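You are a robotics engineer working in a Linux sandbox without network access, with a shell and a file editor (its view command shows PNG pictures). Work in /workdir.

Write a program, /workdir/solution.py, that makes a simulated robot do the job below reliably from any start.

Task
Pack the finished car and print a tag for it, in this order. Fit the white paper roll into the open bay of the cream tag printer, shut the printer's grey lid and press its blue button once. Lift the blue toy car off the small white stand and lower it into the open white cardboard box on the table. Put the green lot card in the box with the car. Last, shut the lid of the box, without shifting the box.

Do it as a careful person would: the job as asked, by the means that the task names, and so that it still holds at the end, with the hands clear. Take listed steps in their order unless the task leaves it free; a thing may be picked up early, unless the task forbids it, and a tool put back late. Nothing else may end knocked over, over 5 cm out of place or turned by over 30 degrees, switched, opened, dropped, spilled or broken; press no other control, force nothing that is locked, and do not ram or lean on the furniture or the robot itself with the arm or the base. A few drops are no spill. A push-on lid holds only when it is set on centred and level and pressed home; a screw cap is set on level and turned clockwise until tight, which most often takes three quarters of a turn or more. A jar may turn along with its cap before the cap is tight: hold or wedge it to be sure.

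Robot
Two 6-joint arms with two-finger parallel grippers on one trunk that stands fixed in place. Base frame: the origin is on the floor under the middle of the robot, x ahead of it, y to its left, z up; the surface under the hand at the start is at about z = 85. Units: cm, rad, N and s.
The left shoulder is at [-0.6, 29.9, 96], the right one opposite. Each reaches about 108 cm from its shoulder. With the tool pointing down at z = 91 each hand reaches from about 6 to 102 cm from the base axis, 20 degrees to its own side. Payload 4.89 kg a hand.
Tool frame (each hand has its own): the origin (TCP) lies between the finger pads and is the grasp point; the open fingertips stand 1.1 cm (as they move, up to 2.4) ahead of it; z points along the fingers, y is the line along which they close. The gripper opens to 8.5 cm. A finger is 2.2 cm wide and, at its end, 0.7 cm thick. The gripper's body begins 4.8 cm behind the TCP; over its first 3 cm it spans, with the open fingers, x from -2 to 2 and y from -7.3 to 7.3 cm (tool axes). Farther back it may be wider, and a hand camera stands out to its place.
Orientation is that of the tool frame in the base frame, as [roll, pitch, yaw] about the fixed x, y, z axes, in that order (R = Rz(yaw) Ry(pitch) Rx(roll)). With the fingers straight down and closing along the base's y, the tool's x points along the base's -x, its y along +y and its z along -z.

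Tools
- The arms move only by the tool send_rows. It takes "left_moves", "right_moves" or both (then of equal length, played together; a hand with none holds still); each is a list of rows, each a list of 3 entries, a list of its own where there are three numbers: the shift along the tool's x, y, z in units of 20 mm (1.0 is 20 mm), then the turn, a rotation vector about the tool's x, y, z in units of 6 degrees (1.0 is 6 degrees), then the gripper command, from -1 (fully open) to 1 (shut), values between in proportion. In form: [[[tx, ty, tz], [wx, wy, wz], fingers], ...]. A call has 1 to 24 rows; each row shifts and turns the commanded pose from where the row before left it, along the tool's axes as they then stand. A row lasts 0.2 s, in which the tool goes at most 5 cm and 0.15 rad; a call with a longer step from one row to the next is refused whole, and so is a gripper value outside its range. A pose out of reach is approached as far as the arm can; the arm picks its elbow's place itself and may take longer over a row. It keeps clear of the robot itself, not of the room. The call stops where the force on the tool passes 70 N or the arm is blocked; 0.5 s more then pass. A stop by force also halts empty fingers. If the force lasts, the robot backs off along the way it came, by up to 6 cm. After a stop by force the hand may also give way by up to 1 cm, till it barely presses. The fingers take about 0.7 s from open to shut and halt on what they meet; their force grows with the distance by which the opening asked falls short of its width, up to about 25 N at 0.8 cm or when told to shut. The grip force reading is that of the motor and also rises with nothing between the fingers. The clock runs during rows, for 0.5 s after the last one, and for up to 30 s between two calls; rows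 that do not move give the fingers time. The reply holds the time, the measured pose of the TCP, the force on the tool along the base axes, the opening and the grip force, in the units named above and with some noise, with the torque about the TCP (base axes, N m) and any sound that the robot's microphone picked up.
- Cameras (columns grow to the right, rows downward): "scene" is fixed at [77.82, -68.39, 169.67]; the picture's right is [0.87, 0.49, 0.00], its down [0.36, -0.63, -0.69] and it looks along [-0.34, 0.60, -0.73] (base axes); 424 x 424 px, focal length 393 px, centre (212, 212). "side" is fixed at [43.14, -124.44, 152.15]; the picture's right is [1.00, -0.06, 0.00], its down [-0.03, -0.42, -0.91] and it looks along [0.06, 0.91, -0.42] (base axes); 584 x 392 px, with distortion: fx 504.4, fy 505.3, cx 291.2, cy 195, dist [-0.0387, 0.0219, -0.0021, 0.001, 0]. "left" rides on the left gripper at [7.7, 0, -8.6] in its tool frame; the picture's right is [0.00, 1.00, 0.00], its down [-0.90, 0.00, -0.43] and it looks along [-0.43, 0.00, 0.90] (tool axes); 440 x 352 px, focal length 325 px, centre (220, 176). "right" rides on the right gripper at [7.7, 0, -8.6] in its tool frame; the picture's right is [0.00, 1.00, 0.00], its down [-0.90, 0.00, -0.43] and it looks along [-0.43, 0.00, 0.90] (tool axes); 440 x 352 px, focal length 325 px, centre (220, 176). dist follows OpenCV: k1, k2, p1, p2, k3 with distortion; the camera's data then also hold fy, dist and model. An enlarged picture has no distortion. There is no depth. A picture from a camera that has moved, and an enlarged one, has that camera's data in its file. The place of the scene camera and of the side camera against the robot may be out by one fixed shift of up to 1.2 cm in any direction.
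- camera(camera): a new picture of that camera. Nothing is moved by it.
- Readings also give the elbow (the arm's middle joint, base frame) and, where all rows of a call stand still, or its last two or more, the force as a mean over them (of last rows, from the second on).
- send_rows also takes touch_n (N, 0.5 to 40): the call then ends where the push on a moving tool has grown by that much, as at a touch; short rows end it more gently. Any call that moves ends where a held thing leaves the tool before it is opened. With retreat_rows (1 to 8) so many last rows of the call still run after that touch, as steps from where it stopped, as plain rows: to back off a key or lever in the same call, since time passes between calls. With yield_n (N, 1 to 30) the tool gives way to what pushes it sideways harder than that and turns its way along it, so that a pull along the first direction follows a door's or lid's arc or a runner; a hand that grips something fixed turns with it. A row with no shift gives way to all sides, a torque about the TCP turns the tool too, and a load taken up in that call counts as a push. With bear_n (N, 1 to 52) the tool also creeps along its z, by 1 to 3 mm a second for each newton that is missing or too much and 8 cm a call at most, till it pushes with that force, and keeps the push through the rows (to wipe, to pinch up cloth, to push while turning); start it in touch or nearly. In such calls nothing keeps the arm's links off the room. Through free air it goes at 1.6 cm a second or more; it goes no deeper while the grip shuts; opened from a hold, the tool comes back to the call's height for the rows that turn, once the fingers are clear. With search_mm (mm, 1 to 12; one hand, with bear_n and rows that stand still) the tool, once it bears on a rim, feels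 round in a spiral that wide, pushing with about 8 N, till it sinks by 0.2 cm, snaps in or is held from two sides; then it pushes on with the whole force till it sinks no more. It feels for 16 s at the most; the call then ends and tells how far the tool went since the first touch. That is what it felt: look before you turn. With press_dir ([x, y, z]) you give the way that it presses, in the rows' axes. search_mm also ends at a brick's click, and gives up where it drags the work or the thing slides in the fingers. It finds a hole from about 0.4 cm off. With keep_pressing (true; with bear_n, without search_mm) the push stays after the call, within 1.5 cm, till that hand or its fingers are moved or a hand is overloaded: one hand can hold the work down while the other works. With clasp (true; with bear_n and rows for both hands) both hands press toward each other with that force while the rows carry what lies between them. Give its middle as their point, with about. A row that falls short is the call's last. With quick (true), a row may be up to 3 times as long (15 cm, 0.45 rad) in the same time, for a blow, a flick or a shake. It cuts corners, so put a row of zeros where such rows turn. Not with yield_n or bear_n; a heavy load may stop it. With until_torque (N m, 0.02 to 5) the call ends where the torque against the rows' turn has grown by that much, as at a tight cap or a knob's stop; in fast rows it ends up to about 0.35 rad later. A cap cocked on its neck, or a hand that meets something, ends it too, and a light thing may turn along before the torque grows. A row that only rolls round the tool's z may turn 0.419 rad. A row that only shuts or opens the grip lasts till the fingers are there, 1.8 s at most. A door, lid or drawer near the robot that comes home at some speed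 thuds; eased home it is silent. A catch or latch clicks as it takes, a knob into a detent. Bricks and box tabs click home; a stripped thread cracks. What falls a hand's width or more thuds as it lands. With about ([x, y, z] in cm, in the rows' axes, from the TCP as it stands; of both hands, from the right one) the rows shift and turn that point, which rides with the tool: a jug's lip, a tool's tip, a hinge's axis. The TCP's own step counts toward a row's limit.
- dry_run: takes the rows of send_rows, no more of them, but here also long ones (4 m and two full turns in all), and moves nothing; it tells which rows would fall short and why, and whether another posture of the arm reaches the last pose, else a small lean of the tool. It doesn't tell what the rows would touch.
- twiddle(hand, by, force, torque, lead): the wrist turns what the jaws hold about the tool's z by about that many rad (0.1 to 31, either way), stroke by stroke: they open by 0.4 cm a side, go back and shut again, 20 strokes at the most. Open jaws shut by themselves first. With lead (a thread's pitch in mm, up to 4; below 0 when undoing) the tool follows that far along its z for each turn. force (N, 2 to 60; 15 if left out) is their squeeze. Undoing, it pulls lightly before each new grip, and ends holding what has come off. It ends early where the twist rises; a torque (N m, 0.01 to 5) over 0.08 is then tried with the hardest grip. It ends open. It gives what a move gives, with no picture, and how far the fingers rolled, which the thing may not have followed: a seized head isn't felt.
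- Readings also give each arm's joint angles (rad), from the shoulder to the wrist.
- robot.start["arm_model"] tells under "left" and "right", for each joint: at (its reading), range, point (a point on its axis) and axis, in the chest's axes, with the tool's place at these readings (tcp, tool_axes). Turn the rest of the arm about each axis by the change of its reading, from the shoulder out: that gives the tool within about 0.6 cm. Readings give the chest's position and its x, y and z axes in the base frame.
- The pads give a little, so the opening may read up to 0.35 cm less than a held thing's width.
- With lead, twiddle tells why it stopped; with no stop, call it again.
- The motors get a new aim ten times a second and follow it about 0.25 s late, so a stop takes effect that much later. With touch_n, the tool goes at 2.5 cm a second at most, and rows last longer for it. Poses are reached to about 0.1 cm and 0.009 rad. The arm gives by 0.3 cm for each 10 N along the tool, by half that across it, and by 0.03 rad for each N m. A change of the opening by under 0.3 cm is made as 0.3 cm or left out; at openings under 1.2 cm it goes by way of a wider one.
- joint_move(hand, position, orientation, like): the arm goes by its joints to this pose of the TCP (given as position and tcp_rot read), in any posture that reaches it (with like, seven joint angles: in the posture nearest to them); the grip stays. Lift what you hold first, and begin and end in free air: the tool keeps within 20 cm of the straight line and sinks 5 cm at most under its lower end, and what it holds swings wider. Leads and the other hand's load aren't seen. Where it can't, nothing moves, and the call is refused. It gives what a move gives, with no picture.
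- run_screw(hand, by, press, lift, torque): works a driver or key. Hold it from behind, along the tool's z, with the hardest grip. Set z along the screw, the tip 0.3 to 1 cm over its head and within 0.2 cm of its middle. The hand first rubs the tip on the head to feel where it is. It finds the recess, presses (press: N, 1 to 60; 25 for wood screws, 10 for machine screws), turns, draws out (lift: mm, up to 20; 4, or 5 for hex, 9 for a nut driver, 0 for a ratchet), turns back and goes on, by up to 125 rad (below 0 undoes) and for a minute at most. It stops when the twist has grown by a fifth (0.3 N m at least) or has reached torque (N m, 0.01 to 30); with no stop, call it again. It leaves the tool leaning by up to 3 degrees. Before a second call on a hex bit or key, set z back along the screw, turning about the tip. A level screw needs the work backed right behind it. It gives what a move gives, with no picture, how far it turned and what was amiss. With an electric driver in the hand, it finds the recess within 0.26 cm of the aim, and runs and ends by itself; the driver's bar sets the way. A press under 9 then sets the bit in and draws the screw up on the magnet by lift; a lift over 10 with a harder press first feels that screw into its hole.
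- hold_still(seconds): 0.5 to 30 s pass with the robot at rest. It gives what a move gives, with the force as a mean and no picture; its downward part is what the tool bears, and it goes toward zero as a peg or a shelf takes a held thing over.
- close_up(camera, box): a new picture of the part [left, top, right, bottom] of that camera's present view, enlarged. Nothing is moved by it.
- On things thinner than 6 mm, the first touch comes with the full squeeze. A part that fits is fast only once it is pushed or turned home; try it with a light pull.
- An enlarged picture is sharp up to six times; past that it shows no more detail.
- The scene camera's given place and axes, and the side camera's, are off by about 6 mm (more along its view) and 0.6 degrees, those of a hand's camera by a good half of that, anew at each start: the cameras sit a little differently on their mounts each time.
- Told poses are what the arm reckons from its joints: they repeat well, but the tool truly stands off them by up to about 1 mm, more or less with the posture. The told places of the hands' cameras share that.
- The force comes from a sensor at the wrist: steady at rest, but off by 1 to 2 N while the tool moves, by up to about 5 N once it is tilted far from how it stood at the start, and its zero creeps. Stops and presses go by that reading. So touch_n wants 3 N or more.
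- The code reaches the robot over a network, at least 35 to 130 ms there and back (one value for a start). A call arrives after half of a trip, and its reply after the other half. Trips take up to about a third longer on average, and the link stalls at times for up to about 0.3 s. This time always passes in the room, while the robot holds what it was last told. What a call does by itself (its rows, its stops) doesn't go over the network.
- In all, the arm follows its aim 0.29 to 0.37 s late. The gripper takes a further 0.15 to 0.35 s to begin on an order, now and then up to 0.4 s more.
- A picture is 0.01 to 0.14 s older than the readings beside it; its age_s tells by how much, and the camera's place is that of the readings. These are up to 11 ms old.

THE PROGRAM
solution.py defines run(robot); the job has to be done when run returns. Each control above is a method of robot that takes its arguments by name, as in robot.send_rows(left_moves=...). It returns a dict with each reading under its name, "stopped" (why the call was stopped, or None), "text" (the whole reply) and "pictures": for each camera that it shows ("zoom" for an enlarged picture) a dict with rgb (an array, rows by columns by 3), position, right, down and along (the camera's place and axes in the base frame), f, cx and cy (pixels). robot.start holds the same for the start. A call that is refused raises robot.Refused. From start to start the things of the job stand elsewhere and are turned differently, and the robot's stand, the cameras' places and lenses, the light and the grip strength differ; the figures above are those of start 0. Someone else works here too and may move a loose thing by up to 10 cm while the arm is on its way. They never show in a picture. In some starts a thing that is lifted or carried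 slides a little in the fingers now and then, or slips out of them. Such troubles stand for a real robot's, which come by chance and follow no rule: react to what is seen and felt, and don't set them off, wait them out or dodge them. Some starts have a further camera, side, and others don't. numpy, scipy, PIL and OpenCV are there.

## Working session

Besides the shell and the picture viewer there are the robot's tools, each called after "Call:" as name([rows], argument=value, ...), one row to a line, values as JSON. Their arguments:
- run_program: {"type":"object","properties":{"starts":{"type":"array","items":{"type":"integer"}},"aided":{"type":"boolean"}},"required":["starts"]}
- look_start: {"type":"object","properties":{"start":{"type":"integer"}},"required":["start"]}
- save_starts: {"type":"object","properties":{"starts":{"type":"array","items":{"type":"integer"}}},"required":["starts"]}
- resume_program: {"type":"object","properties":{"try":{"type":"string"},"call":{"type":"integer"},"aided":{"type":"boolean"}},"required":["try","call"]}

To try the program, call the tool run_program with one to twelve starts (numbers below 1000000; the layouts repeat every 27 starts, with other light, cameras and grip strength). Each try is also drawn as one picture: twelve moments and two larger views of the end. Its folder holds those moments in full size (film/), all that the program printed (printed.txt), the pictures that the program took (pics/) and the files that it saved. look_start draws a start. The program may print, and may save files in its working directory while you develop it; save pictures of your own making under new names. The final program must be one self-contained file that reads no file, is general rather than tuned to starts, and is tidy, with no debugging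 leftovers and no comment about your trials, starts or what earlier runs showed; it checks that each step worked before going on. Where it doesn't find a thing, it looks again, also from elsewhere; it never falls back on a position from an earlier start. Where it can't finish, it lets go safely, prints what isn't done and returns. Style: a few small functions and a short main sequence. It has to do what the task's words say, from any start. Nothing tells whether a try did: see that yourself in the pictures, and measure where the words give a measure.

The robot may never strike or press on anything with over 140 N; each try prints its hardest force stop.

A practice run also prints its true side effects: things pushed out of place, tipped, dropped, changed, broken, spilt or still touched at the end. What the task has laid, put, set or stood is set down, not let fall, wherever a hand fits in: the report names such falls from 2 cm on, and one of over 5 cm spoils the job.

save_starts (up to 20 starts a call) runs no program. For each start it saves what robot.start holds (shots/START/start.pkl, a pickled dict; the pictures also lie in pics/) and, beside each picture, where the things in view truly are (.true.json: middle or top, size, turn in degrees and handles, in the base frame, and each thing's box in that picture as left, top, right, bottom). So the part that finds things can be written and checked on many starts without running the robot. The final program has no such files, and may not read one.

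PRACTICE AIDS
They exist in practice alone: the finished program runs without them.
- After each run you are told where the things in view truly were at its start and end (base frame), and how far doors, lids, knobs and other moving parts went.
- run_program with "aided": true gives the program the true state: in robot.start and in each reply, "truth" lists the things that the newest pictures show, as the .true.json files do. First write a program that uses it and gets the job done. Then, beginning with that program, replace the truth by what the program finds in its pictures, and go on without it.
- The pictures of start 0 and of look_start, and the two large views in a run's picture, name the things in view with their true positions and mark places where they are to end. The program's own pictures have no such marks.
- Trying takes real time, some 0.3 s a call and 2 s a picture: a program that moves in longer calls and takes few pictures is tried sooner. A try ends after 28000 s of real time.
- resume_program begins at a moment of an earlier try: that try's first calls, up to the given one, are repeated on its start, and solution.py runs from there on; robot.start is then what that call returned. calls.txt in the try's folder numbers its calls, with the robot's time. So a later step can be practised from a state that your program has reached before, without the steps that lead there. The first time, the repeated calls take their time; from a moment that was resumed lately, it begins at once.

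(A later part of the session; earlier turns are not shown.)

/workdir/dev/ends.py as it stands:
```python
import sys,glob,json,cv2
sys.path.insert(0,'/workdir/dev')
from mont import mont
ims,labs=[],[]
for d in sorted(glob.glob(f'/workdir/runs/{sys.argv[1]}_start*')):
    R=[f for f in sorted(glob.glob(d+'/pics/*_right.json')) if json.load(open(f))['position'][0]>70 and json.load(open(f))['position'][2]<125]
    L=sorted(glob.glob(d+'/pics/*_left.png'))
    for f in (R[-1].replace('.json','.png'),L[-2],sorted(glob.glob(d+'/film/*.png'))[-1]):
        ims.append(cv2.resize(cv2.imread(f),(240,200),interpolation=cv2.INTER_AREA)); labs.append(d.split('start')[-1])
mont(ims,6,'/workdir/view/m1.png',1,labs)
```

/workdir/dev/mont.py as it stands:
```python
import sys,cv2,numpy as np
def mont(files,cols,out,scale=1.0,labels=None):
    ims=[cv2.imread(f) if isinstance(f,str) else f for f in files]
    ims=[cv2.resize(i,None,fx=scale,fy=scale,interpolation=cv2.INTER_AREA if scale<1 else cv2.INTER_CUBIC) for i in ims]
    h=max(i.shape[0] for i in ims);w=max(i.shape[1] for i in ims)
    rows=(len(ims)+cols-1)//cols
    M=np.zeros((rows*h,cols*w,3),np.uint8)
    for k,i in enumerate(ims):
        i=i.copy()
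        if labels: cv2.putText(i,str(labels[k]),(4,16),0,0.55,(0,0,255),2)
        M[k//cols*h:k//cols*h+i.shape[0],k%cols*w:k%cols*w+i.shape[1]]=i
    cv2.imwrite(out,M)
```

Call:
run_program(starts=[1035,1036,1037,1038,1039,1040,1041,1042,1043])

```text
start 1035: the program ran to its end; ended at 382 s after 187 calls; force stops 0; side effects: none; picture: runs/060_start1035/film.png
truly, at the start (base frame, cm): tag roll middle [49.7, -21.3, 88.0], turned 158.0 degrees; printer lid middle [94.1, -20.5, 98.4], turned to 80.0 degrees (shut 0.0, open 105.0); print button middle [82.5, -23.9, 93.5], slid to -0.0 (shut 0.0, open 0.3); toy car middle [63.7, 39.2, 91.5], turned -35.0 degrees; toy box middle [46.2, -1.7, 89.3], turned -89.0 degrees; lot card middle [44.0, -32.0, 91.7], turned -90.0 degrees; box lid middle [52.8, -1.6, 99.8], turned to 100.0 degrees (shut 0.0, open 150.0); direction switch middle [66.6, -6.5, 103.9], slid to -0.5 (shut -0.5, open 0.5); tape measure middle [44.0, -32.0, 88.3], turned -90.0 degrees; cordless screwdriver middle [68.5, -6.5, 97.5], turned -90.0 degrees; start button middle [66.9, 11.5, 88.7], slid to -0.0 (shut 0.0, open 0.3); car roof middle [61.0, 21.5, 85.3], turned -80.0 degrees; bonnet screw middle [61.8, 36.5, 92.3], turned -35.0 degrees; stop button middle [66.9, 5.5, 88.7], slid to -0.0 (shut 0.0, open 0.3); front right wheel middle [57.9, 37.3, 89.7], turned to 0.0 degrees (shut 0.0, open 360.0); car roof middle [64.7, 40.6, 94.1], turned -35.0 degrees
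truly, at the end (base frame, cm): tag roll middle [89.1, -20.4, 89.2], turned 180.0 degrees; printer lid middle [90.1, -20.5, 93.9], turned to -0.0 degrees (shut 0.0, open 105.0); print button middle [82.5, -23.9, 93.5], slid to -0.0 (shut 0.0, open 0.3); toy car middle [45.5, -1.7, 88.9], turned 180.0 degrees; toy box middle [46.0, -1.7, 89.3], turned -89.0 degrees; lot card middle [49.7, -1.7, 88.9], turned 90.0 degrees; box lid middle [45.4, -1.7, 93.6], turned to -0.0 degrees (shut 0.0, open 150.0); tape measure middle [44.0, -32.0, 88.3], turned -90.0 degrees; bench scale tare button middle [59.9, -49.0, 86.9], slid to -0.0 (shut 0.0, open 0.2)
truly, parts that move: printer lid turns from 0 (shut) to 105 (open) degrees: 80 at the start, -0 to 80 on the way, -0 at the end; print button slides from 0 (shut) to 3 (open) mm: -0 at the start, -0 to 2.5 on the way, -0 at the end; box lid turns from 0 (shut) to 150 (open) degrees: 100 at the start, -0 to 100.6 on the way, -0 at the end; direction switch slides from -5 (shut) to 5 (open) mm: -5 at the start, -5 to -5 on the way, -5 at the end; start button slides from 0 (shut) to 3 (open) mm: -0 at the start, -0 to -0 on the way, -0 at the end; stop button slides from 0 (shut) to 3 (open) mm: -0 at the start, -0 to -0 on the way, -0 at the end; front right wheel turns from 0 (shut) to 360 (open) degrees: 0 at the start, 0 to 0.2 on the way, 0.2 at the end; bench scale tare button slides from 0 (shut) to 2 (open) mm: -0 at the start, -0 to -0 on the way, -0 at the end
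All done.

start 1036: the program ran to its end; ended at 390 s after 186 calls; force stops 0; side effects: none; picture: runs/060_start1036/film.png
truly, at the start (base frame, cm): tag roll middle [41.0, -30.2, 88.0], turned -112.0 degrees; printer lid middle [94.1, -30.5, 98.4], turned to 80.0 degrees (shut 0.0, open 105.0); print button middle [82.5, -33.9, 93.5], slid to -0.0 (shut 0.0, open 0.3); toy car middle [63.7, 29.2, 91.5], turned -35.0 degrees; toy box middle [41.4, 2.6, 89.3], turned 1.0 degrees; lot card middle [43.9, -42.0, 91.7], turned -90.0 degrees; box lid middle [41.3, 9.2, 99.8], turned to 100.0 degrees (shut 0.0, open 150.0); cordless screwdriver middle [68.5, -16.5, 97.5], turned -90.0 degrees; tape measure middle [44.0, -42.0, 88.3], turned -90.0 degrees; spare wheel middle [60.7, -30.3, 86.0], turned -47.0 degrees; parts tray middle [62.5, -29.5, 86.8], turned -88.0 degrees; spare wheel middle [60.8, -26.5, 86.0], turned -82.0 degrees; spare wheel middle [64.1, -32.2, 86.0], turned -71.0 degrees; spare wheel middle [64.3, -28.1, 86.0], turned -58.0 degrees; spare screw middle [58.0, -15.6, 85.8], turned -130.0 degrees; parts tray middle [58.2, -15.0, 86.2], turned -92.0 degrees
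truly, at the end (base frame, cm): tag roll middle [89.6, -30.9, 89.3], turned 180.0 degrees; printer lid middle [90.1, -30.5, 93.9], turned to -0.0 degrees (shut 0.0, open 105.0); print button middle [82.5, -33.9, 93.5], slid to -0.0 (shut 0.0, open 0.3); toy car middle [41.4, 2.2, 88.9], turned -89.0 degrees; toy box middle [41.4, 2.4, 89.3], turned 0.0 degrees; lot card middle [41.2, 6.4, 89.0], turned 1.0 degrees; box lid middle [41.4, 1.9, 93.6], turned to -0.0 degrees (shut 0.0, open 150.0); tape measure middle [44.0, -42.0, 88.3], turned -90.0 degrees; bench scale tare button middle [59.9, -59.0, 86.9], slid to -0.0 (shut 0.0, open 0.2); bench scale middle [68.5, -53.5, 85.9], turned -90.0 degrees; car roof middle [48.2, 86.1, 93.3], turned -90.0 degrees
truly, parts that move: printer lid turns from 0 (shut) to 105 (open) degrees: 80 at the start, -0 to 80 on the way, -0 at the end; print button slides from 0 (shut) to 3 (open) mm: -0 at the start, -0 to 3 on the way, -0 at the end; box lid turns from 0 (shut) to 150 (open) degrees: 100 at the start, -0 to 100.5 on the way, -0 at the end; rear right wheel turns from 0 (shut) to 360 (open) degrees: 0 at the start, 0 to 0.1 on the way, 0.1 at the end; front right wheel turns from 0 (shut) to 360 (open) degrees: 0 at the start, 0 to 0 on the way, 0 at the end; direction switch slides from -5 (shut) to 5 (open) mm: -5 at the start, -5 to -5 on the way, -5 at the end; bench scale tare button slides from 0 (shut) to 2 (open) mm: -0 at the start, -0 to -0 on the way, -0 at the end; lamp switch turns from -12 (shut) to 12 (open) degrees: -12 at the start, -12 to -12 on the way, -12 at the end
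All done.

start 1037: the program ran to its end; ended at 456 s after 232 calls; force stops 0; side effects: none; picture: runs/060_start1037/film.png
truly, at the start (base frame, cm): tag roll middle [42.8, -9.8, 88.0], turned -116.0 degrees; printer lid middle [89.1, -25.5, 98.4], turned to 80.0 degrees (shut 0.0, open 105.0); print button middle [77.5, -28.9, 93.5], slid to -0.0 (shut 0.0, open 0.3); toy car middle [58.7, 34.2, 91.5], turned -35.0 degrees; toy box middle [39.7, 12.4, 89.3], turned 125.0 degrees; lot card middle [38.9, -37.0, 91.7], turned -90.0 degrees; box lid middle [34.3, 8.6, 99.8], turned to 100.0 degrees (shut 0.0, open 150.0); bonnet screw middle [56.8, 31.5, 92.3], turned -35.0 degrees; direction switch middle [61.5, -11.5, 103.9], slid to -0.5 (shut -0.5, open 0.5); car roof middle [59.7, 35.6, 94.1], turned -35.0 degrees; roof screw middle [60.1, 36.2, 94.2], turned -35.0 degrees; front left wheel middle [58.9, 28.1, 89.7], turned to 0.0 degrees (shut 0.0, open 360.0); front right wheel middle [52.9, 32.3, 89.7], turned to 0.0 degrees (shut 0.0, open 360.0); cordless screwdriver middle [63.5, -11.5, 97.5], turned -90.0 degrees; car roof middle [56.0, 16.4, 85.3], turned -80.0 degrees; spare wheel middle [59.1, -27.2, 86.0], turned -71.0 degrees
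truly, at the end (base frame, cm): tag roll middle [84.2, -25.5, 89.2], turned 1.0 degrees; printer lid middle [85.1, -25.5, 93.9], turned to -0.0 degrees (shut 0.0, open 105.0); print button middle [77.5, -28.9, 93.5], slid to -0.0 (shut 0.0, open 0.3); toy car middle [40.1, 12.9, 88.9], turned -145.0 degrees; toy box middle [39.8, 12.4, 89.3], turned 125.0 degrees; lot card middle [36.8, 10.2, 88.9], turned 125.0 degrees; box lid middle [40.3, 12.8, 93.6], turned to -0.0 degrees (shut 0.0, open 150.0); tape measure middle [39.0, -37.0, 88.3], turned -90.0 degrees; bench scale tare button middle [54.9, -54.0, 86.9], slid to -0.0 (shut 0.0, open 0.2); bench scale middle [63.5, -48.5, 85.9], turned -90.0 degrees
truly, parts that move: printer lid turns from 0 (shut) to 105 (open) degrees: 80 at the start, -0 to 80 on the way, -0 at the end; print button slides from 0 (shut) to 3 (open) mm: -0 at the start, -0 to 2.4 on the way, -0 at the end; box lid turns from 0 (shut) to 150 (open) degrees: 100 at the start, -0 to 100.4 on the way, -0 at the end; direction switch slides from -5 (shut) to 5 (open) mm: -5 at the start, -5 to -5 on the way, -5 at the end; front left wheel turns from 0 (shut) to 360 (open) degrees: 0 at the start, -0.4 to 0 on the way, -0.4 at the end; front right wheel turns from 0 (shut) to 360 (open) degrees: 0 at the start, -0.6 to 0.7 on the way, -0.6 at the end; rear right wheel turns from 0 (shut) to 360 (open) degrees: 0 at the start, -11.3 to 0 on the way, -11.3 at the end; rear left wheel turns from 0 (shut) to 360 (open) degrees: 0 at the start, -0.4 to 0 on the way, -0.4 at the end
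Trouble: the roll is no longer in sight
All done.

start 1038: the program ran to its end; ended at 388 s after 188 calls; force stops 0; side effects: none; picture: runs/060_start1038/film.png
truly, at the start (base frame, cm): tag roll middle [46.4, -25.5, 88.0], turned -102.0 degrees; printer lid middle [94.1, -30.5, 98.4], turned to 80.0 degrees (shut 0.0, open 105.0); print button middle [82.5, -33.9, 93.5], slid to -0.0 (shut 0.0, open 0.3); toy car middle [63.7, 29.2, 91.5], turned -35.0 degrees; toy box middle [43.0, 2.2, 89.3], turned -65.0 degrees; lot card middle [44.0, -42.0, 91.7], turned -90.0 degrees; box lid middle [49.0, 5.0, 99.8], turned to 100.0 degrees (shut 0.0, open 150.0); direction switch middle [66.6, -16.5, 103.9], slid to -0.5 (shut -0.5, open 0.5); tape measure middle [44.0, -42.0, 88.3], turned -90.0 degrees; cordless screwdriver middle [68.5, -16.5, 97.5], turned -90.0 degrees; spare wheel middle [60.7, -30.3, 86.0], turned -47.0 degrees; spare wheel middle [60.8, -26.5, 86.0], turned -82.0 degrees; parts tray middle [62.5, -29.5, 86.8], turned -88.0 degrees
truly, at the end (base frame, cm): tag roll middle [89.1, -31.1, 89.3], turned 0.0 degrees; printer lid middle [90.1, -30.5, 93.9], turned to -0.0 degrees (shut 0.0, open 105.0); print button middle [82.5, -33.9, 93.5], slid to -0.0 (shut 0.0, open 0.3); toy car middle [42.8, 2.0, 88.9], turned -156.0 degrees; toy box middle [43.0, 2.2, 89.3], turned -65.0 degrees; lot card middle [46.5, 3.9, 89.0], turned 115.0 degrees; box lid middle [42.4, 1.9, 93.6], turned to -0.0 degrees (shut 0.0, open 150.0); tape measure middle [44.0, -42.0, 88.3], turned -90.0 degrees; bench scale tare button middle [59.9, -59.0, 86.9], slid to -0.0 (shut 0.0, open 0.2); bench scale middle [68.5, -53.5, 85.9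], turned -90.0 degrees; car roof middle [48.2, 86.1, 93.3], turned -90.0 degrees
truly, parts that move: printer lid turns from 0 (shut) to 105 (open) degrees: 80 at the start, -0 to 80 on the way, -0 at the end; print button slides from 0 (shut) to 3 (open) mm: -0 at the start, -0 to 2.5 on the way, -0 at the end; box lid turns from 0 (shut) to 150 (open) degrees: 100 at the start, -0 to 100.5 on the way, -0 at the end; direction switch slides from -5 (shut) to 5 (open) mm: -5 at the start, -5 to -5 on the way, -5 at the end; front right wheel turns from 0 (shut) to 360 (open) degrees: 0 at the start, 0 to 0.2 on the way, 0.2 at the end; front left wheel turns from 0 (shut) to 360 (open) degrees: 0 at the start, 0 to 2.3 on the way, 2.3 at the end; rear right wheel turns from 0 (shut) to 360 (open) degrees: 0 at the start, 0 to 0.2 on the way, 0.2 at the end; rear left wheel turns from 0 (shut) to 360 (open) degrees: 0 at the start, -1 to 0 on the way, -0.8 at the end
All done.

start 1039: the program ran to its end; ended at 420 s after 196 calls; force stops 0; side effects: none; picture: runs/060_start1039/film.png
truly, at the start (base frame, cm): tag roll middle [44.2, -6.0, 88.0], turned 7.0 degrees; printer lid middle [89.1, -30.5, 98.4], turned to 80.0 degrees (shut 0.0, open 105.0); print button middle [77.5, -33.9, 93.5], slid to -0.0 (shut 0.0, open 0.3); toy car middle [58.7, 29.2, 91.5], turned -35.0 degrees; toy box middle [38.5, 21.0, 89.3], turned 127.0 degrees; lot card middle [39.0, -42.0, 91.7], turned -90.0 degrees; box lid middle [33.2, 17.1, 99.8], turned to 100.0 degrees (shut 0.0, open 150.0); direction switch middle [61.6, -16.5, 103.9], slid to -0.5 (shut -0.5, open 0.5); cordless screwdriver middle [63.5, -16.5, 97.5], turned -90.0 degrees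; spare wheel middle [55.8, -26.5, 86.0], turned -82.0 degrees; spare wheel middle [55.7, -30.3, 86.0], turned -47.0 degrees; parts tray middle [57.5, -29.5, 86.8], turned -88.0 degrees; spare wheel middle [59.3, -28.1, 86.0], turned -58.0 degrees; spare wheel middle [59.1, -32.2, 86.0], turned -71.0 degrees; spare screw middle [53.0, -15.6, 85.8], turned -130.0 degrees; parts tray middle [53.2, -15.0, 86.2], turned -92.0 degrees
truly, at the end (base frame, cm): tag roll middle [84.1, -30.5, 89.2], turned 0.0 degrees; printer lid middle [85.1, -30.5, 93.9], turned to -0.0 degrees (shut 0.0, open 105.0); print button middle [77.5, -33.9, 93.5], slid to -0.0 (shut 0.0, open 0.3); toy car middle [39.0, 21.4, 88.9], turned -143.0 degrees; toy box middle [38.7, 21.1, 89.3], turned 127.0 degrees; lot card middle [35.6, 18.9, 88.9], turned -53.0 degrees; box lid middle [39.2, 21.5, 93.6], turned to -0.0 degrees (shut 0.0, open 150.0); tape measure middle [39.0, -42.0, 88.3], turned -90.0 degrees; bench scale tare button middle [54.9, -59.0, 86.9], slid to -0.0 (shut 0.0, open 0.2); bench scale middle [63.5, -53.5, 85.9], turned -90.0 degrees; front right wheel middle [39.0, 27.6, 87.1], turned to -0.7 degrees (shut 0.0, open 360.0); car roof middle [40.0, 20.0, 91.5], turned -143.0 degrees; spare wheel middle [55.7, -30.3, 86.0], turned -47.0 degrees; spare wheel middle [59.1, -32.2, 86.0], turned -71.0 degrees
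truly, parts that move: printer lid turns from 0 (shut) to 105 (open) degrees: 80 at the start, -0 to 80 on the way, -0 at the end; print button slides from 0 (shut) to 3 (open) mm: -0 at the start, -0 to 2.3 on the way, -0 at the end; box lid turns from 0 (shut) to 150 (open) degrees: 100 at the start, -0 to 100.7 on the way, -0 at the end; direction switch slides from -5 (shut) to 5 (open) mm: -5 at the start, -5 to -5 on the way, -5 at the end; rear right wheel turns from 0 (shut) to 360 (open) degrees: 0 at the start, -4 to 0 on the way, -3.7 at the end; front right wheel turns from 0 (shut) to 360 (open) degrees: 0 at the start, -1 to 0 on the way, -0.7 at the end; rear left wheel turns from 0 (shut) to 360 (open) degrees: 0.1 at the start, 0.1 to 0.1 on the way, 0.1 at the end; bench scale tare button slides from 0 (shut) to 2 (open) mm: -0 at the start, -0 to -0 on the way, -0 at the end
All done.

start 1040: the program ran to its end; ended at 389 s after 190 calls; force stops 0; side effects: none; picture: runs/060_start1040/film.png
truly, at the start (base frame, cm): tag roll middle [43.4, -4.2, 88.0], turned 14.0 degrees; printer lid middle [89.1, -20.5, 98.4], turned to 80.0 degrees (shut 0.0, open 105.0); print button middle [77.5, -23.9, 93.5], slid to -0.0 (shut 0.0, open 0.3); toy car middle [58.7, 39.2, 91.5], turned -35.0 degrees; toy box middle [36.5, 18.6, 89.3], turned -94.0 degrees; lot card middle [39.0, -32.0, 91.7], turned -90.0 degrees; box lid middle [43.1, 18.2, 99.8], turned to 100.0 degrees (shut 0.0, open 150.0); bonnet screw middle [56.8, 36.5, 92.3], turned -35.0 degrees; car roof middle [59.7, 40.6, 94.1], turned -35.0 degrees; roof screw middle [60.1, 41.2, 94.2], turned -35.0 degrees; front left wheel middle [58.9, 33.1, 89.7],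 turned to 0.0 degrees (shut 0.0, open 360.0); front right wheel middle [52.9, 37.3, 89.7], turned to 0.0 degrees (shut 0.0, open 360.0); cordless screwdriver middle [63.5, -6.5, 97.5], turned -90.0 degrees; tape measure middle [39.0, -32.0, 88.3], turned -90.0 degrees; car roof middle [56.0, 21.5, 85.3], turned -80.0 degrees; spare wheel middle [55.7, -20.3, 86.0], turned -47.0 degrees
truly, at the end (base frame, cm): tag roll middle [84.7, -20.3, 89.3], turned -1.0 degrees; printer lid middle [85.1, -20.5, 93.9], turned to -0.0 degrees (shut 0.0, open 105.0); print button middle [77.5, -23.9, 93.5], slid to -0.0 (shut 0.0, open 0.3); toy car middle [35.7, 18.7, 88.9], turned 175.0 degrees; toy box middle [36.3, 18.6, 89.3], turned -94.0 degrees; lot card middle [40.0, 18.4, 88.9], turned 85.0 degrees; box lid middle [35.7, 18.6, 93.6], turned to -0.0 degrees (shut 0.0, open 150.0); bench scale tare button middle [54.9, -49.0, 86.9], slid to -0.0 (shut 0.0, open 0.2); tape measure middle [39.0, -32.0, 88.3], turned -90.0 degrees; bench scale middle [63.5, -43.5, 85.9], turned -90.0 degrees
truly, parts that move: printer lid turns from 0 (shut) to 105 (open) degrees: 80 at the start, -0 to 80 on the way, -0 at the end; print button slides from 0 (shut) to 3 (open) mm: -0 at the start, -0 to 2.4 on the way, -0 at the end; box lid turns from 0 (shut) to 150 (open) degrees: 100 at the start, -0 to 100.9 on the way, -0 at the end; front left wheel turns from 0 (shut) to 360 (open) degrees: 0 at the start, -0.1 to 9.1 on the way, 9 at the end; front right wheel turns from 0 (shut) to 360 (open) degrees: 0 at the start, -0.1 to 0 on the way, -0.1 at the end; bench scale tare button slides from 0 (shut) to 2 (open) mm: -0 at the start, -0 to -0 on the way, -0 at the end; rear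 right wheel turns from 0 (shut) to 360 (open) degrees: 0 at the start, 0 to 0 on the way, 0 at the end; rear left wheel turns from 0 (shut) to 360 (open) degrees: 0 at the start, -0.3 to 0 on the way, -0.3 at the end
All done.

start 1041: the program ran to its end; ended at 573 s after 299 calls; force stops 0; side effects: none; picture: runs/060_start1041/film.png
truly, at the start (base frame, cm): tag roll middle [47.4, -8.5, 88.0], turned 156.0 degrees; printer roll bay top [89.4, -20.5, 86.4], turned -90.0 degrees; printer lid middle [94.1, -20.5, 98.4], turned to 80.0 degrees (shut 0.0, open 105.0); print button middle [82.5, -23.9, 93.5], slid to -0.0 (shut 0.0, open 0.3); toy car middle [63.7, 39.2, 91.5], turned -35.0 degrees; toy box middle [46.4, 22.1, 89.3], turned -89.0 degrees; lot card middle [44.0, -32.0, 91.7], turned -90.0 degrees; box lid middle [53.0, 22.2, 99.8], turned to 100.0 degrees (shut 0.0, open 150.0); bonnet screw middle [61.8, 36.5, 92.3], turned -35.0 degrees; car roof middle [64.7, 40.6, 94.1], turned -35.0 degrees; front right wheel middle [57.9, 37.3, 89.7], turned to 0.0 degrees (shut 0.0, open 360.0); roof screw middle [65.1, 41.2, 94.2], turned -35.0 degrees; front left wheel middle [63.9, 33.1, 89.7], turned to 0.0 degrees (shut 0.0, open 360.0); car roof middle [61.0, 21.5, 85.3], turned -80.0 degrees; start button middle [66.9, 11.5, 88.7], slid to -0.0 (shut 0.0, open 0.3); direction switch middle [66.6, -6.5, 103.9], slid to -0.5 (shut -0.5, open 0.5)
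truly, at the end (base frame, cm): tag roll middle [89.3, -20.5, 89.2], turned 179.0 degrees; printer lid middle [90.1, -20.5, 93.9], turned to -0.0 degrees (shut 0.0, open 105.0); print button middle [82.5, -23.9, 93.5], slid to -0.0 (shut 0.0, open 0.3); toy car middle [46.1, 21.5, 88.9], turned -179.0 degrees; toy box middle [46.4, 22.1, 89.3], turned -89.0 degrees; lot card middle [50.3, 21.8, 89.0], turned 91.0 degrees; box lid middle [45.8, 22.1, 93.6], turned to -0.0 degrees (shut 0.0, open 150.0); tape measure middle [44.0, -32.0, 88.3], turned -90.0 degrees; bench scale tare button middle [59.9, -49.0, 86.9], slid to -0.0 (shut 0.0, open 0.2); front right wheel middle [49.7, 26.5, 87.1], turned to 0.2 degrees (shut 0.0, open 360.0); car roof middle [46.1, 19.8, 91.5], turned -179.0 degrees; roof screw middle [46.1, 19.1, 91.6], turned -179.0 degrees
truly, parts that move: printer lid turns from 0 (shut) to 105 (open) degrees: 80 at the start, -0 to 80 on the way, -0 at the end; print button slides from 0 (shut) to 3 (open) mm: -0 at the start, -0 to 2.5 on the way, -0 at the end; box lid turns from 0 (shut) to 150 (open) degrees: 100 at the start, -0 to 100.1 on the way, -0 at the end; front right wheel turns from 0 (shut) to 360 (open) degrees: 0 at the start, 0 to 0.2 on the way, 0.2 at the end; front left wheel turns from 0 (shut) to 360 (open) degrees: 0 at the start, -0.1 to 2.1 on the way, 2.1 at the end; start button slides from 0 (shut) to 3 (open) mm: -0 at the start, -0 to -0 on the way, -0 at the end; direction switch slides from -5 (shut) to 5 (open) mm: -5 at the start, -5 to -5 on the way, -5 at the end; rear right wheel turns from 0 (shut) to 360 (open) degrees: 0 at the start, 0 to 0.2 on the way, 0.2 at the end
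Trouble: the roll is no longer in sight
Trouble: the roll slipped out of the fingers
All done.

start 1042: the program ran to its end; ended at 372 s after 185 calls; force stops 0; side effects: none; picture: runs/060_start1042/film.png
truly, at the start (base frame, cm): tag roll middle [45.6, -26.8, 88.0], turned 129.0 degrees; printer lid middle [89.1, -25.5, 98.4], turned to 80.0 degrees (shut 0.0, open 105.0); print button middle [77.5, -28.9, 93.5], slid to -0.0 (shut 0.0, open 0.3); toy car middle [58.7, 34.2, 91.5], turned -35.0 degrees; toy box middle [38.9, 12.9, 89.3], turned -117.0 degrees; lot card middle [39.0, -37.0, 91.7], turned -90.0 degrees; box lid middle [44.8, 9.9, 99.8], turned to 100.0 degrees (shut 0.0, open 150.0); direction switch middle [61.6, -11.5, 103.9], slid to -0.5 (shut -0.5, open 0.5); cordless screwdriver middle [63.5, -11.5, 97.5], turned -90.0 degrees; tape measure middle [39.0, -37.0, 88.3], turned -90.0 degrees; spare wheel middle [55.7, -25.3, 86.0], turned -47.0 degrees; parts tray middle [57.5, -24.5, 86.8], turned -88.0 degrees; spare wheel middle [55.8, -21.5, 86.0], turned -82.0 degrees; spare wheel middle [59.1, -27.2, 86.0], turned -71.0 degrees; spare wheel middle [59.3, -23.1, 86.0], turned -58.0 degrees; bonnet screw middle [56.8, 31.5, 92.3], turned -35.0 degrees
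truly, at the end (base frame, cm): tag roll middle [84.5, -25.5, 89.2], turned -179.0 degrees; printer lid middle [85.1, -25.5, 93.9], turned to -0.0 degrees (shut 0.0, open 105.0); toy car middle [38.4, 13.3, 88.9], turned 154.0 degrees; toy box middle [38.8, 13.0, 89.3], turned -116.0 degrees; lot card middle [42.1, 11.2, 88.9], turned 64.0 degrees; box lid middle [38.3, 13.3, 93.6], turned to -0.0 degrees (shut 0.0, open 150.0); tape measure middle [39.0, -37.0, 88.3], turned -90.0 degrees; bench scale tare button middle [54.9, -54.0, 86.9], slid to -0.0 (shut 0.0, open 0.2); bench scale middle [63.5, -48.5, 85.9], turned -90.0 degrees
truly, parts that move: printer lid turns from 0 (shut) to 105 (open) degrees: 80 at the start, -0 to 80 on the way, -0 at the end; print button slides from 0 (shut) to 3 (open) mm: -0 at the start, -0 to 2.4 on the way, -0 at the end; box lid turns from 0 (shut) to 150 (open) degrees: 100 at the start, -0 to 101.1 on the way, -0 at the end; direction switch slides from -5 (shut) to 5 (open) mm: -5 at the start, -5 to -5 on the way, -5 at the end; rear right wheel turns from 0 (shut) to 360 (open) degrees: 0 at the start, -2 to 0 on the way, -1.2 at the end; front right wheel turns from 0 (shut) to 360 (open) degrees: 0 at the start, -1.8 to 0 on the way, -1.1 at the end; bench scale tare button slides from 0 (shut) to 2 (open) mm: -0 at the start, -0 to -0 on the way, -0 at the end; lamp switch turns from -12 (shut) to 12 (open) degrees: -12 at the start, -12 to -12 on the way, -12 at the end
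All done.

start 1043: the program ran to its end; ended at 366 s after 183 calls; force stops 0; side effects: none; picture: runs/060_start1043/film.png
truly, at the start (base frame, cm): tag roll middle [48.0, -8.7, 88.0], turned 62.0 degrees; printer roll bay top [89.4, -25.5, 86.4], turned -90.0 degrees; printer lid middle [94.1, -25.5, 98.4], turned to 80.0 degrees (shut 0.0, open 105.0); print button middle [82.5, -28.9, 93.5], slid to -0.0 (shut 0.0, open 0.3); toy car middle [63.7, 34.2, 91.5], turned -35.0 degrees; toy box middle [43.7, 9.8, 89.3], turned -6.0 degrees; lot card middle [43.9, -37.0, 91.7], turned -90.0 degrees; box lid middle [44.3, 16.4, 99.8], turned to 100.0 degrees (shut 0.0, open 150.0); cordless screwdriver middle [68.5, -11.5, 97.5], turned -90.0 degrees; tape measure middle [44.0, -37.0, 88.3], turned -90.0 degrees; spare wheel middle [60.7, -25.3, 86.0], turned -47.0 degrees; spare wheel middle [60.8, -21.5, 86.0], turned -82.0 degrees; parts tray middle [62.5, -24.5, 86.8], turned -88.0 degrees; spare wheel middle [64.1, -27.2, 86.0], turned -71.0 degrees; spare wheel middle [64.3, -23.1, 86.0], turned -58.0 degrees; spare screw middle [58.0, -10.6, 85.8], turned -130.0 degrees
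truly, at the end (base frame, cm): tag roll middle [89.0, -25.8, 89.3], turned 180.0 degrees; printer lid middle [90.1, -25.5, 93.9], turned to -0.0 degrees (shut 0.0, open 105.0); print button middle [82.5, -28.9, 93.5], slid to -0.0 (shut 0.0, open 0.3); toy car middle [43.6, 9.0, 88.9], turned -96.0 degrees; toy box middle [43.7, 9.6, 89.3], turned -6.0 degrees; lot card middle [43.9, 13.3, 88.9], turned -6.0 degrees; box lid middle [43.6, 9.0, 93.6], turned to -0.0 degrees (shut 0.0, open 150.0); tape measure middle [44.0, -37.0, 88.3], turned -90.0 degrees; bench scale tare button middle [59.9, -54.0, 86.9], slid to -0.0 (shut 0.0, open 0.2); bench scale middle [68.5, -48.5, 85.9], turned -90.0 degrees
truly, parts that move: printer lid turns from 0 (shut) to 105 (open) degrees: 80 at the start, -0 to 80 on the way, -0 at the end; print button slides from 0 (shut) to 3 (open) mm: -0 at the start, -0 to 2.4 on the way, -0 at the end; box lid turns from 0 (shut) to 150 (open) degrees: 100 at the start, -0 to 100.6 on the way, -0 at the end; front left wheel turns from 0 (shut) to 360 (open) degrees: 0 at the start, 0 to 10.1 on the way, 10.1 at the end; rear right wheel turns from 0 (shut) to 360 (open) degrees: 0 at the start, 0 to 0 on the way, 0 at the end; front right wheel turns from 0 (shut) to 360 (open) degrees: 0 at the start, 0 to 0.8 on the way, 0.8 at the end; direction switch slides from -5 (shut) to 5 (open) mm: -5 at the start, -5 to -5 on the way, -5 at the end; bench scale tare button slides from 0 (shut) to 2 (open) mm: -0 at the start, -0 to -0 on the way, -0 at the end
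All done.
```

```bash
cd /workdir && python3 dev/ends.py 060 && cat dev/seq.py && ls runs/060_start1037/pics | head -40
```

```text
import sys,glob,json,cv2
sys.path.insert(0,'/workdir/dev')
from mont import mont
d='/workdir/runs/'+sys.argv[1]; lo,hi=int(sys.argv[2]),int(sys.argv[3]); cols=int(sys.argv[4]) if len(sys.argv)>4 else 6
ims,labs=[],[]
for f in sorted(glob.glob(d+'/pics/*.png')):
    n=int(f.split('/')[-1][:3])
    if lo<=n<=hi:
        ims.append(cv2.resize(cv2.imread(f),(1440//cols,1152//cols),interpolation=cv2.INTER_AREA)); labs.append(f.split('/')[-1][:5])
mont(ims,cols,'/workdir/view/m1.png',1,labs)
000_left.json
000_left.png
000_right.json
000_right.png
000_scene.json
000_scene.png
000_side.json
000_side.png
001_left.json
001_left.png
002_right.json
002_right.png
005_left.json
005_left.png
009_left.json
009_left.png
012_left.json
012_left.png
016_left.json
016_left.png
021_right.json
021_right.png
024_right.json
024_right.png
028_right.json
028_right.png
032_right.json
032_right.png
039_left.json
039_left.png
041_left.json
041_left.png
056_right.json
056_right.png
058_right.json
058_right.png
063_left.json
063_left.png
067_left.json
067_left.png
```

View /workdir/view/m1.png

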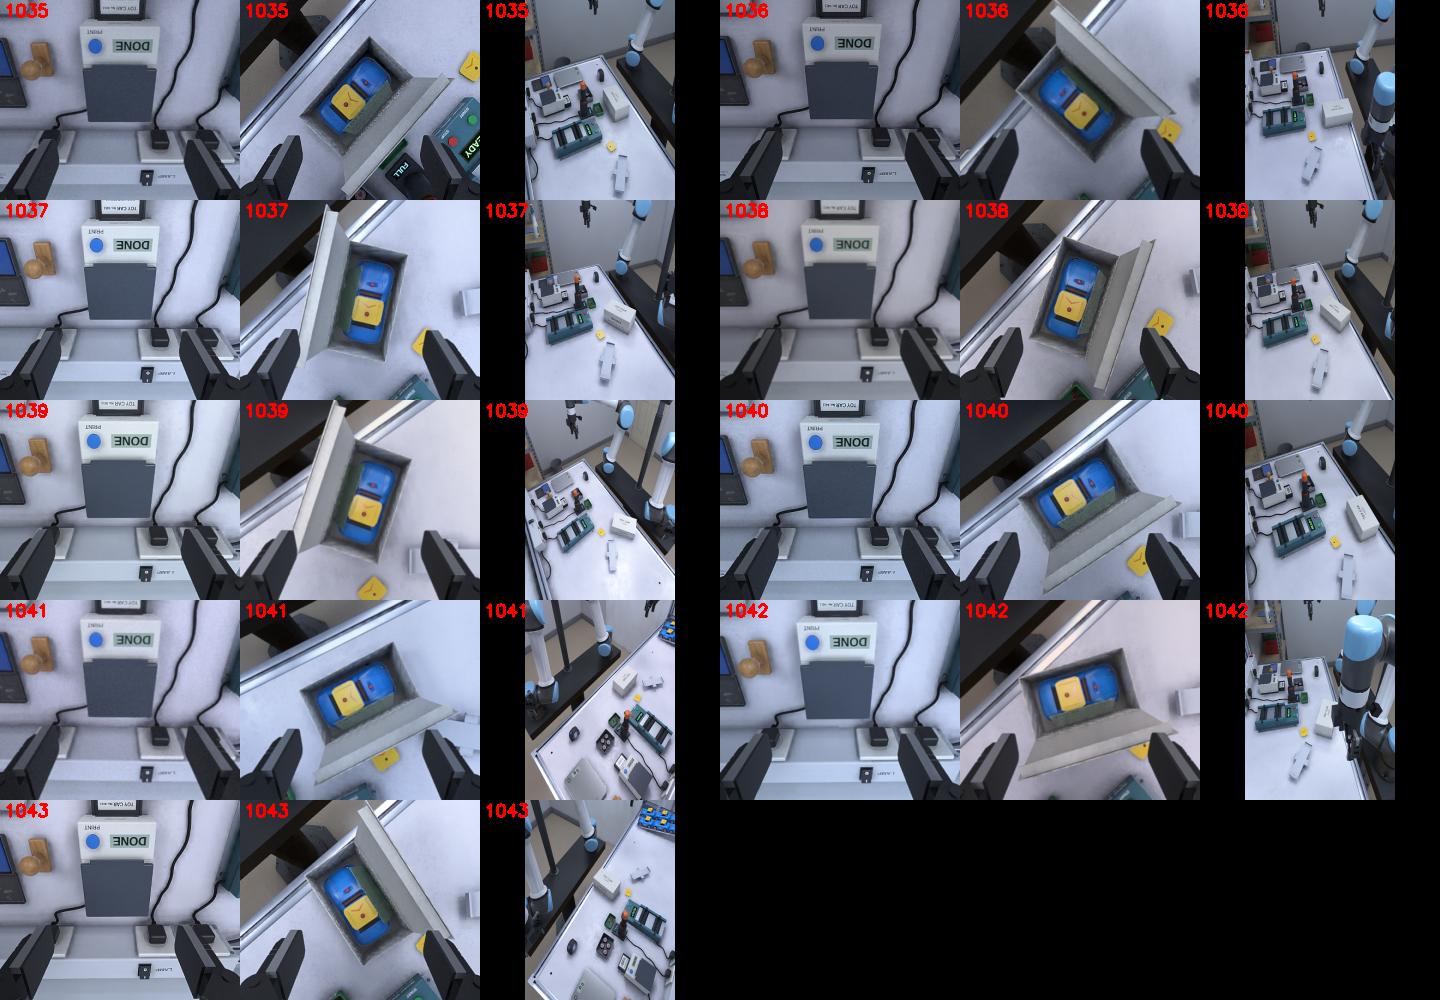

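```bash
cd /workdir && python3 dev/seq.py 060_start1037 3 100 6 && cp view/m1.png view/m2.png && python3 dev/seq.py 060_start1041 3 170 8
```

```text
(no output)
```

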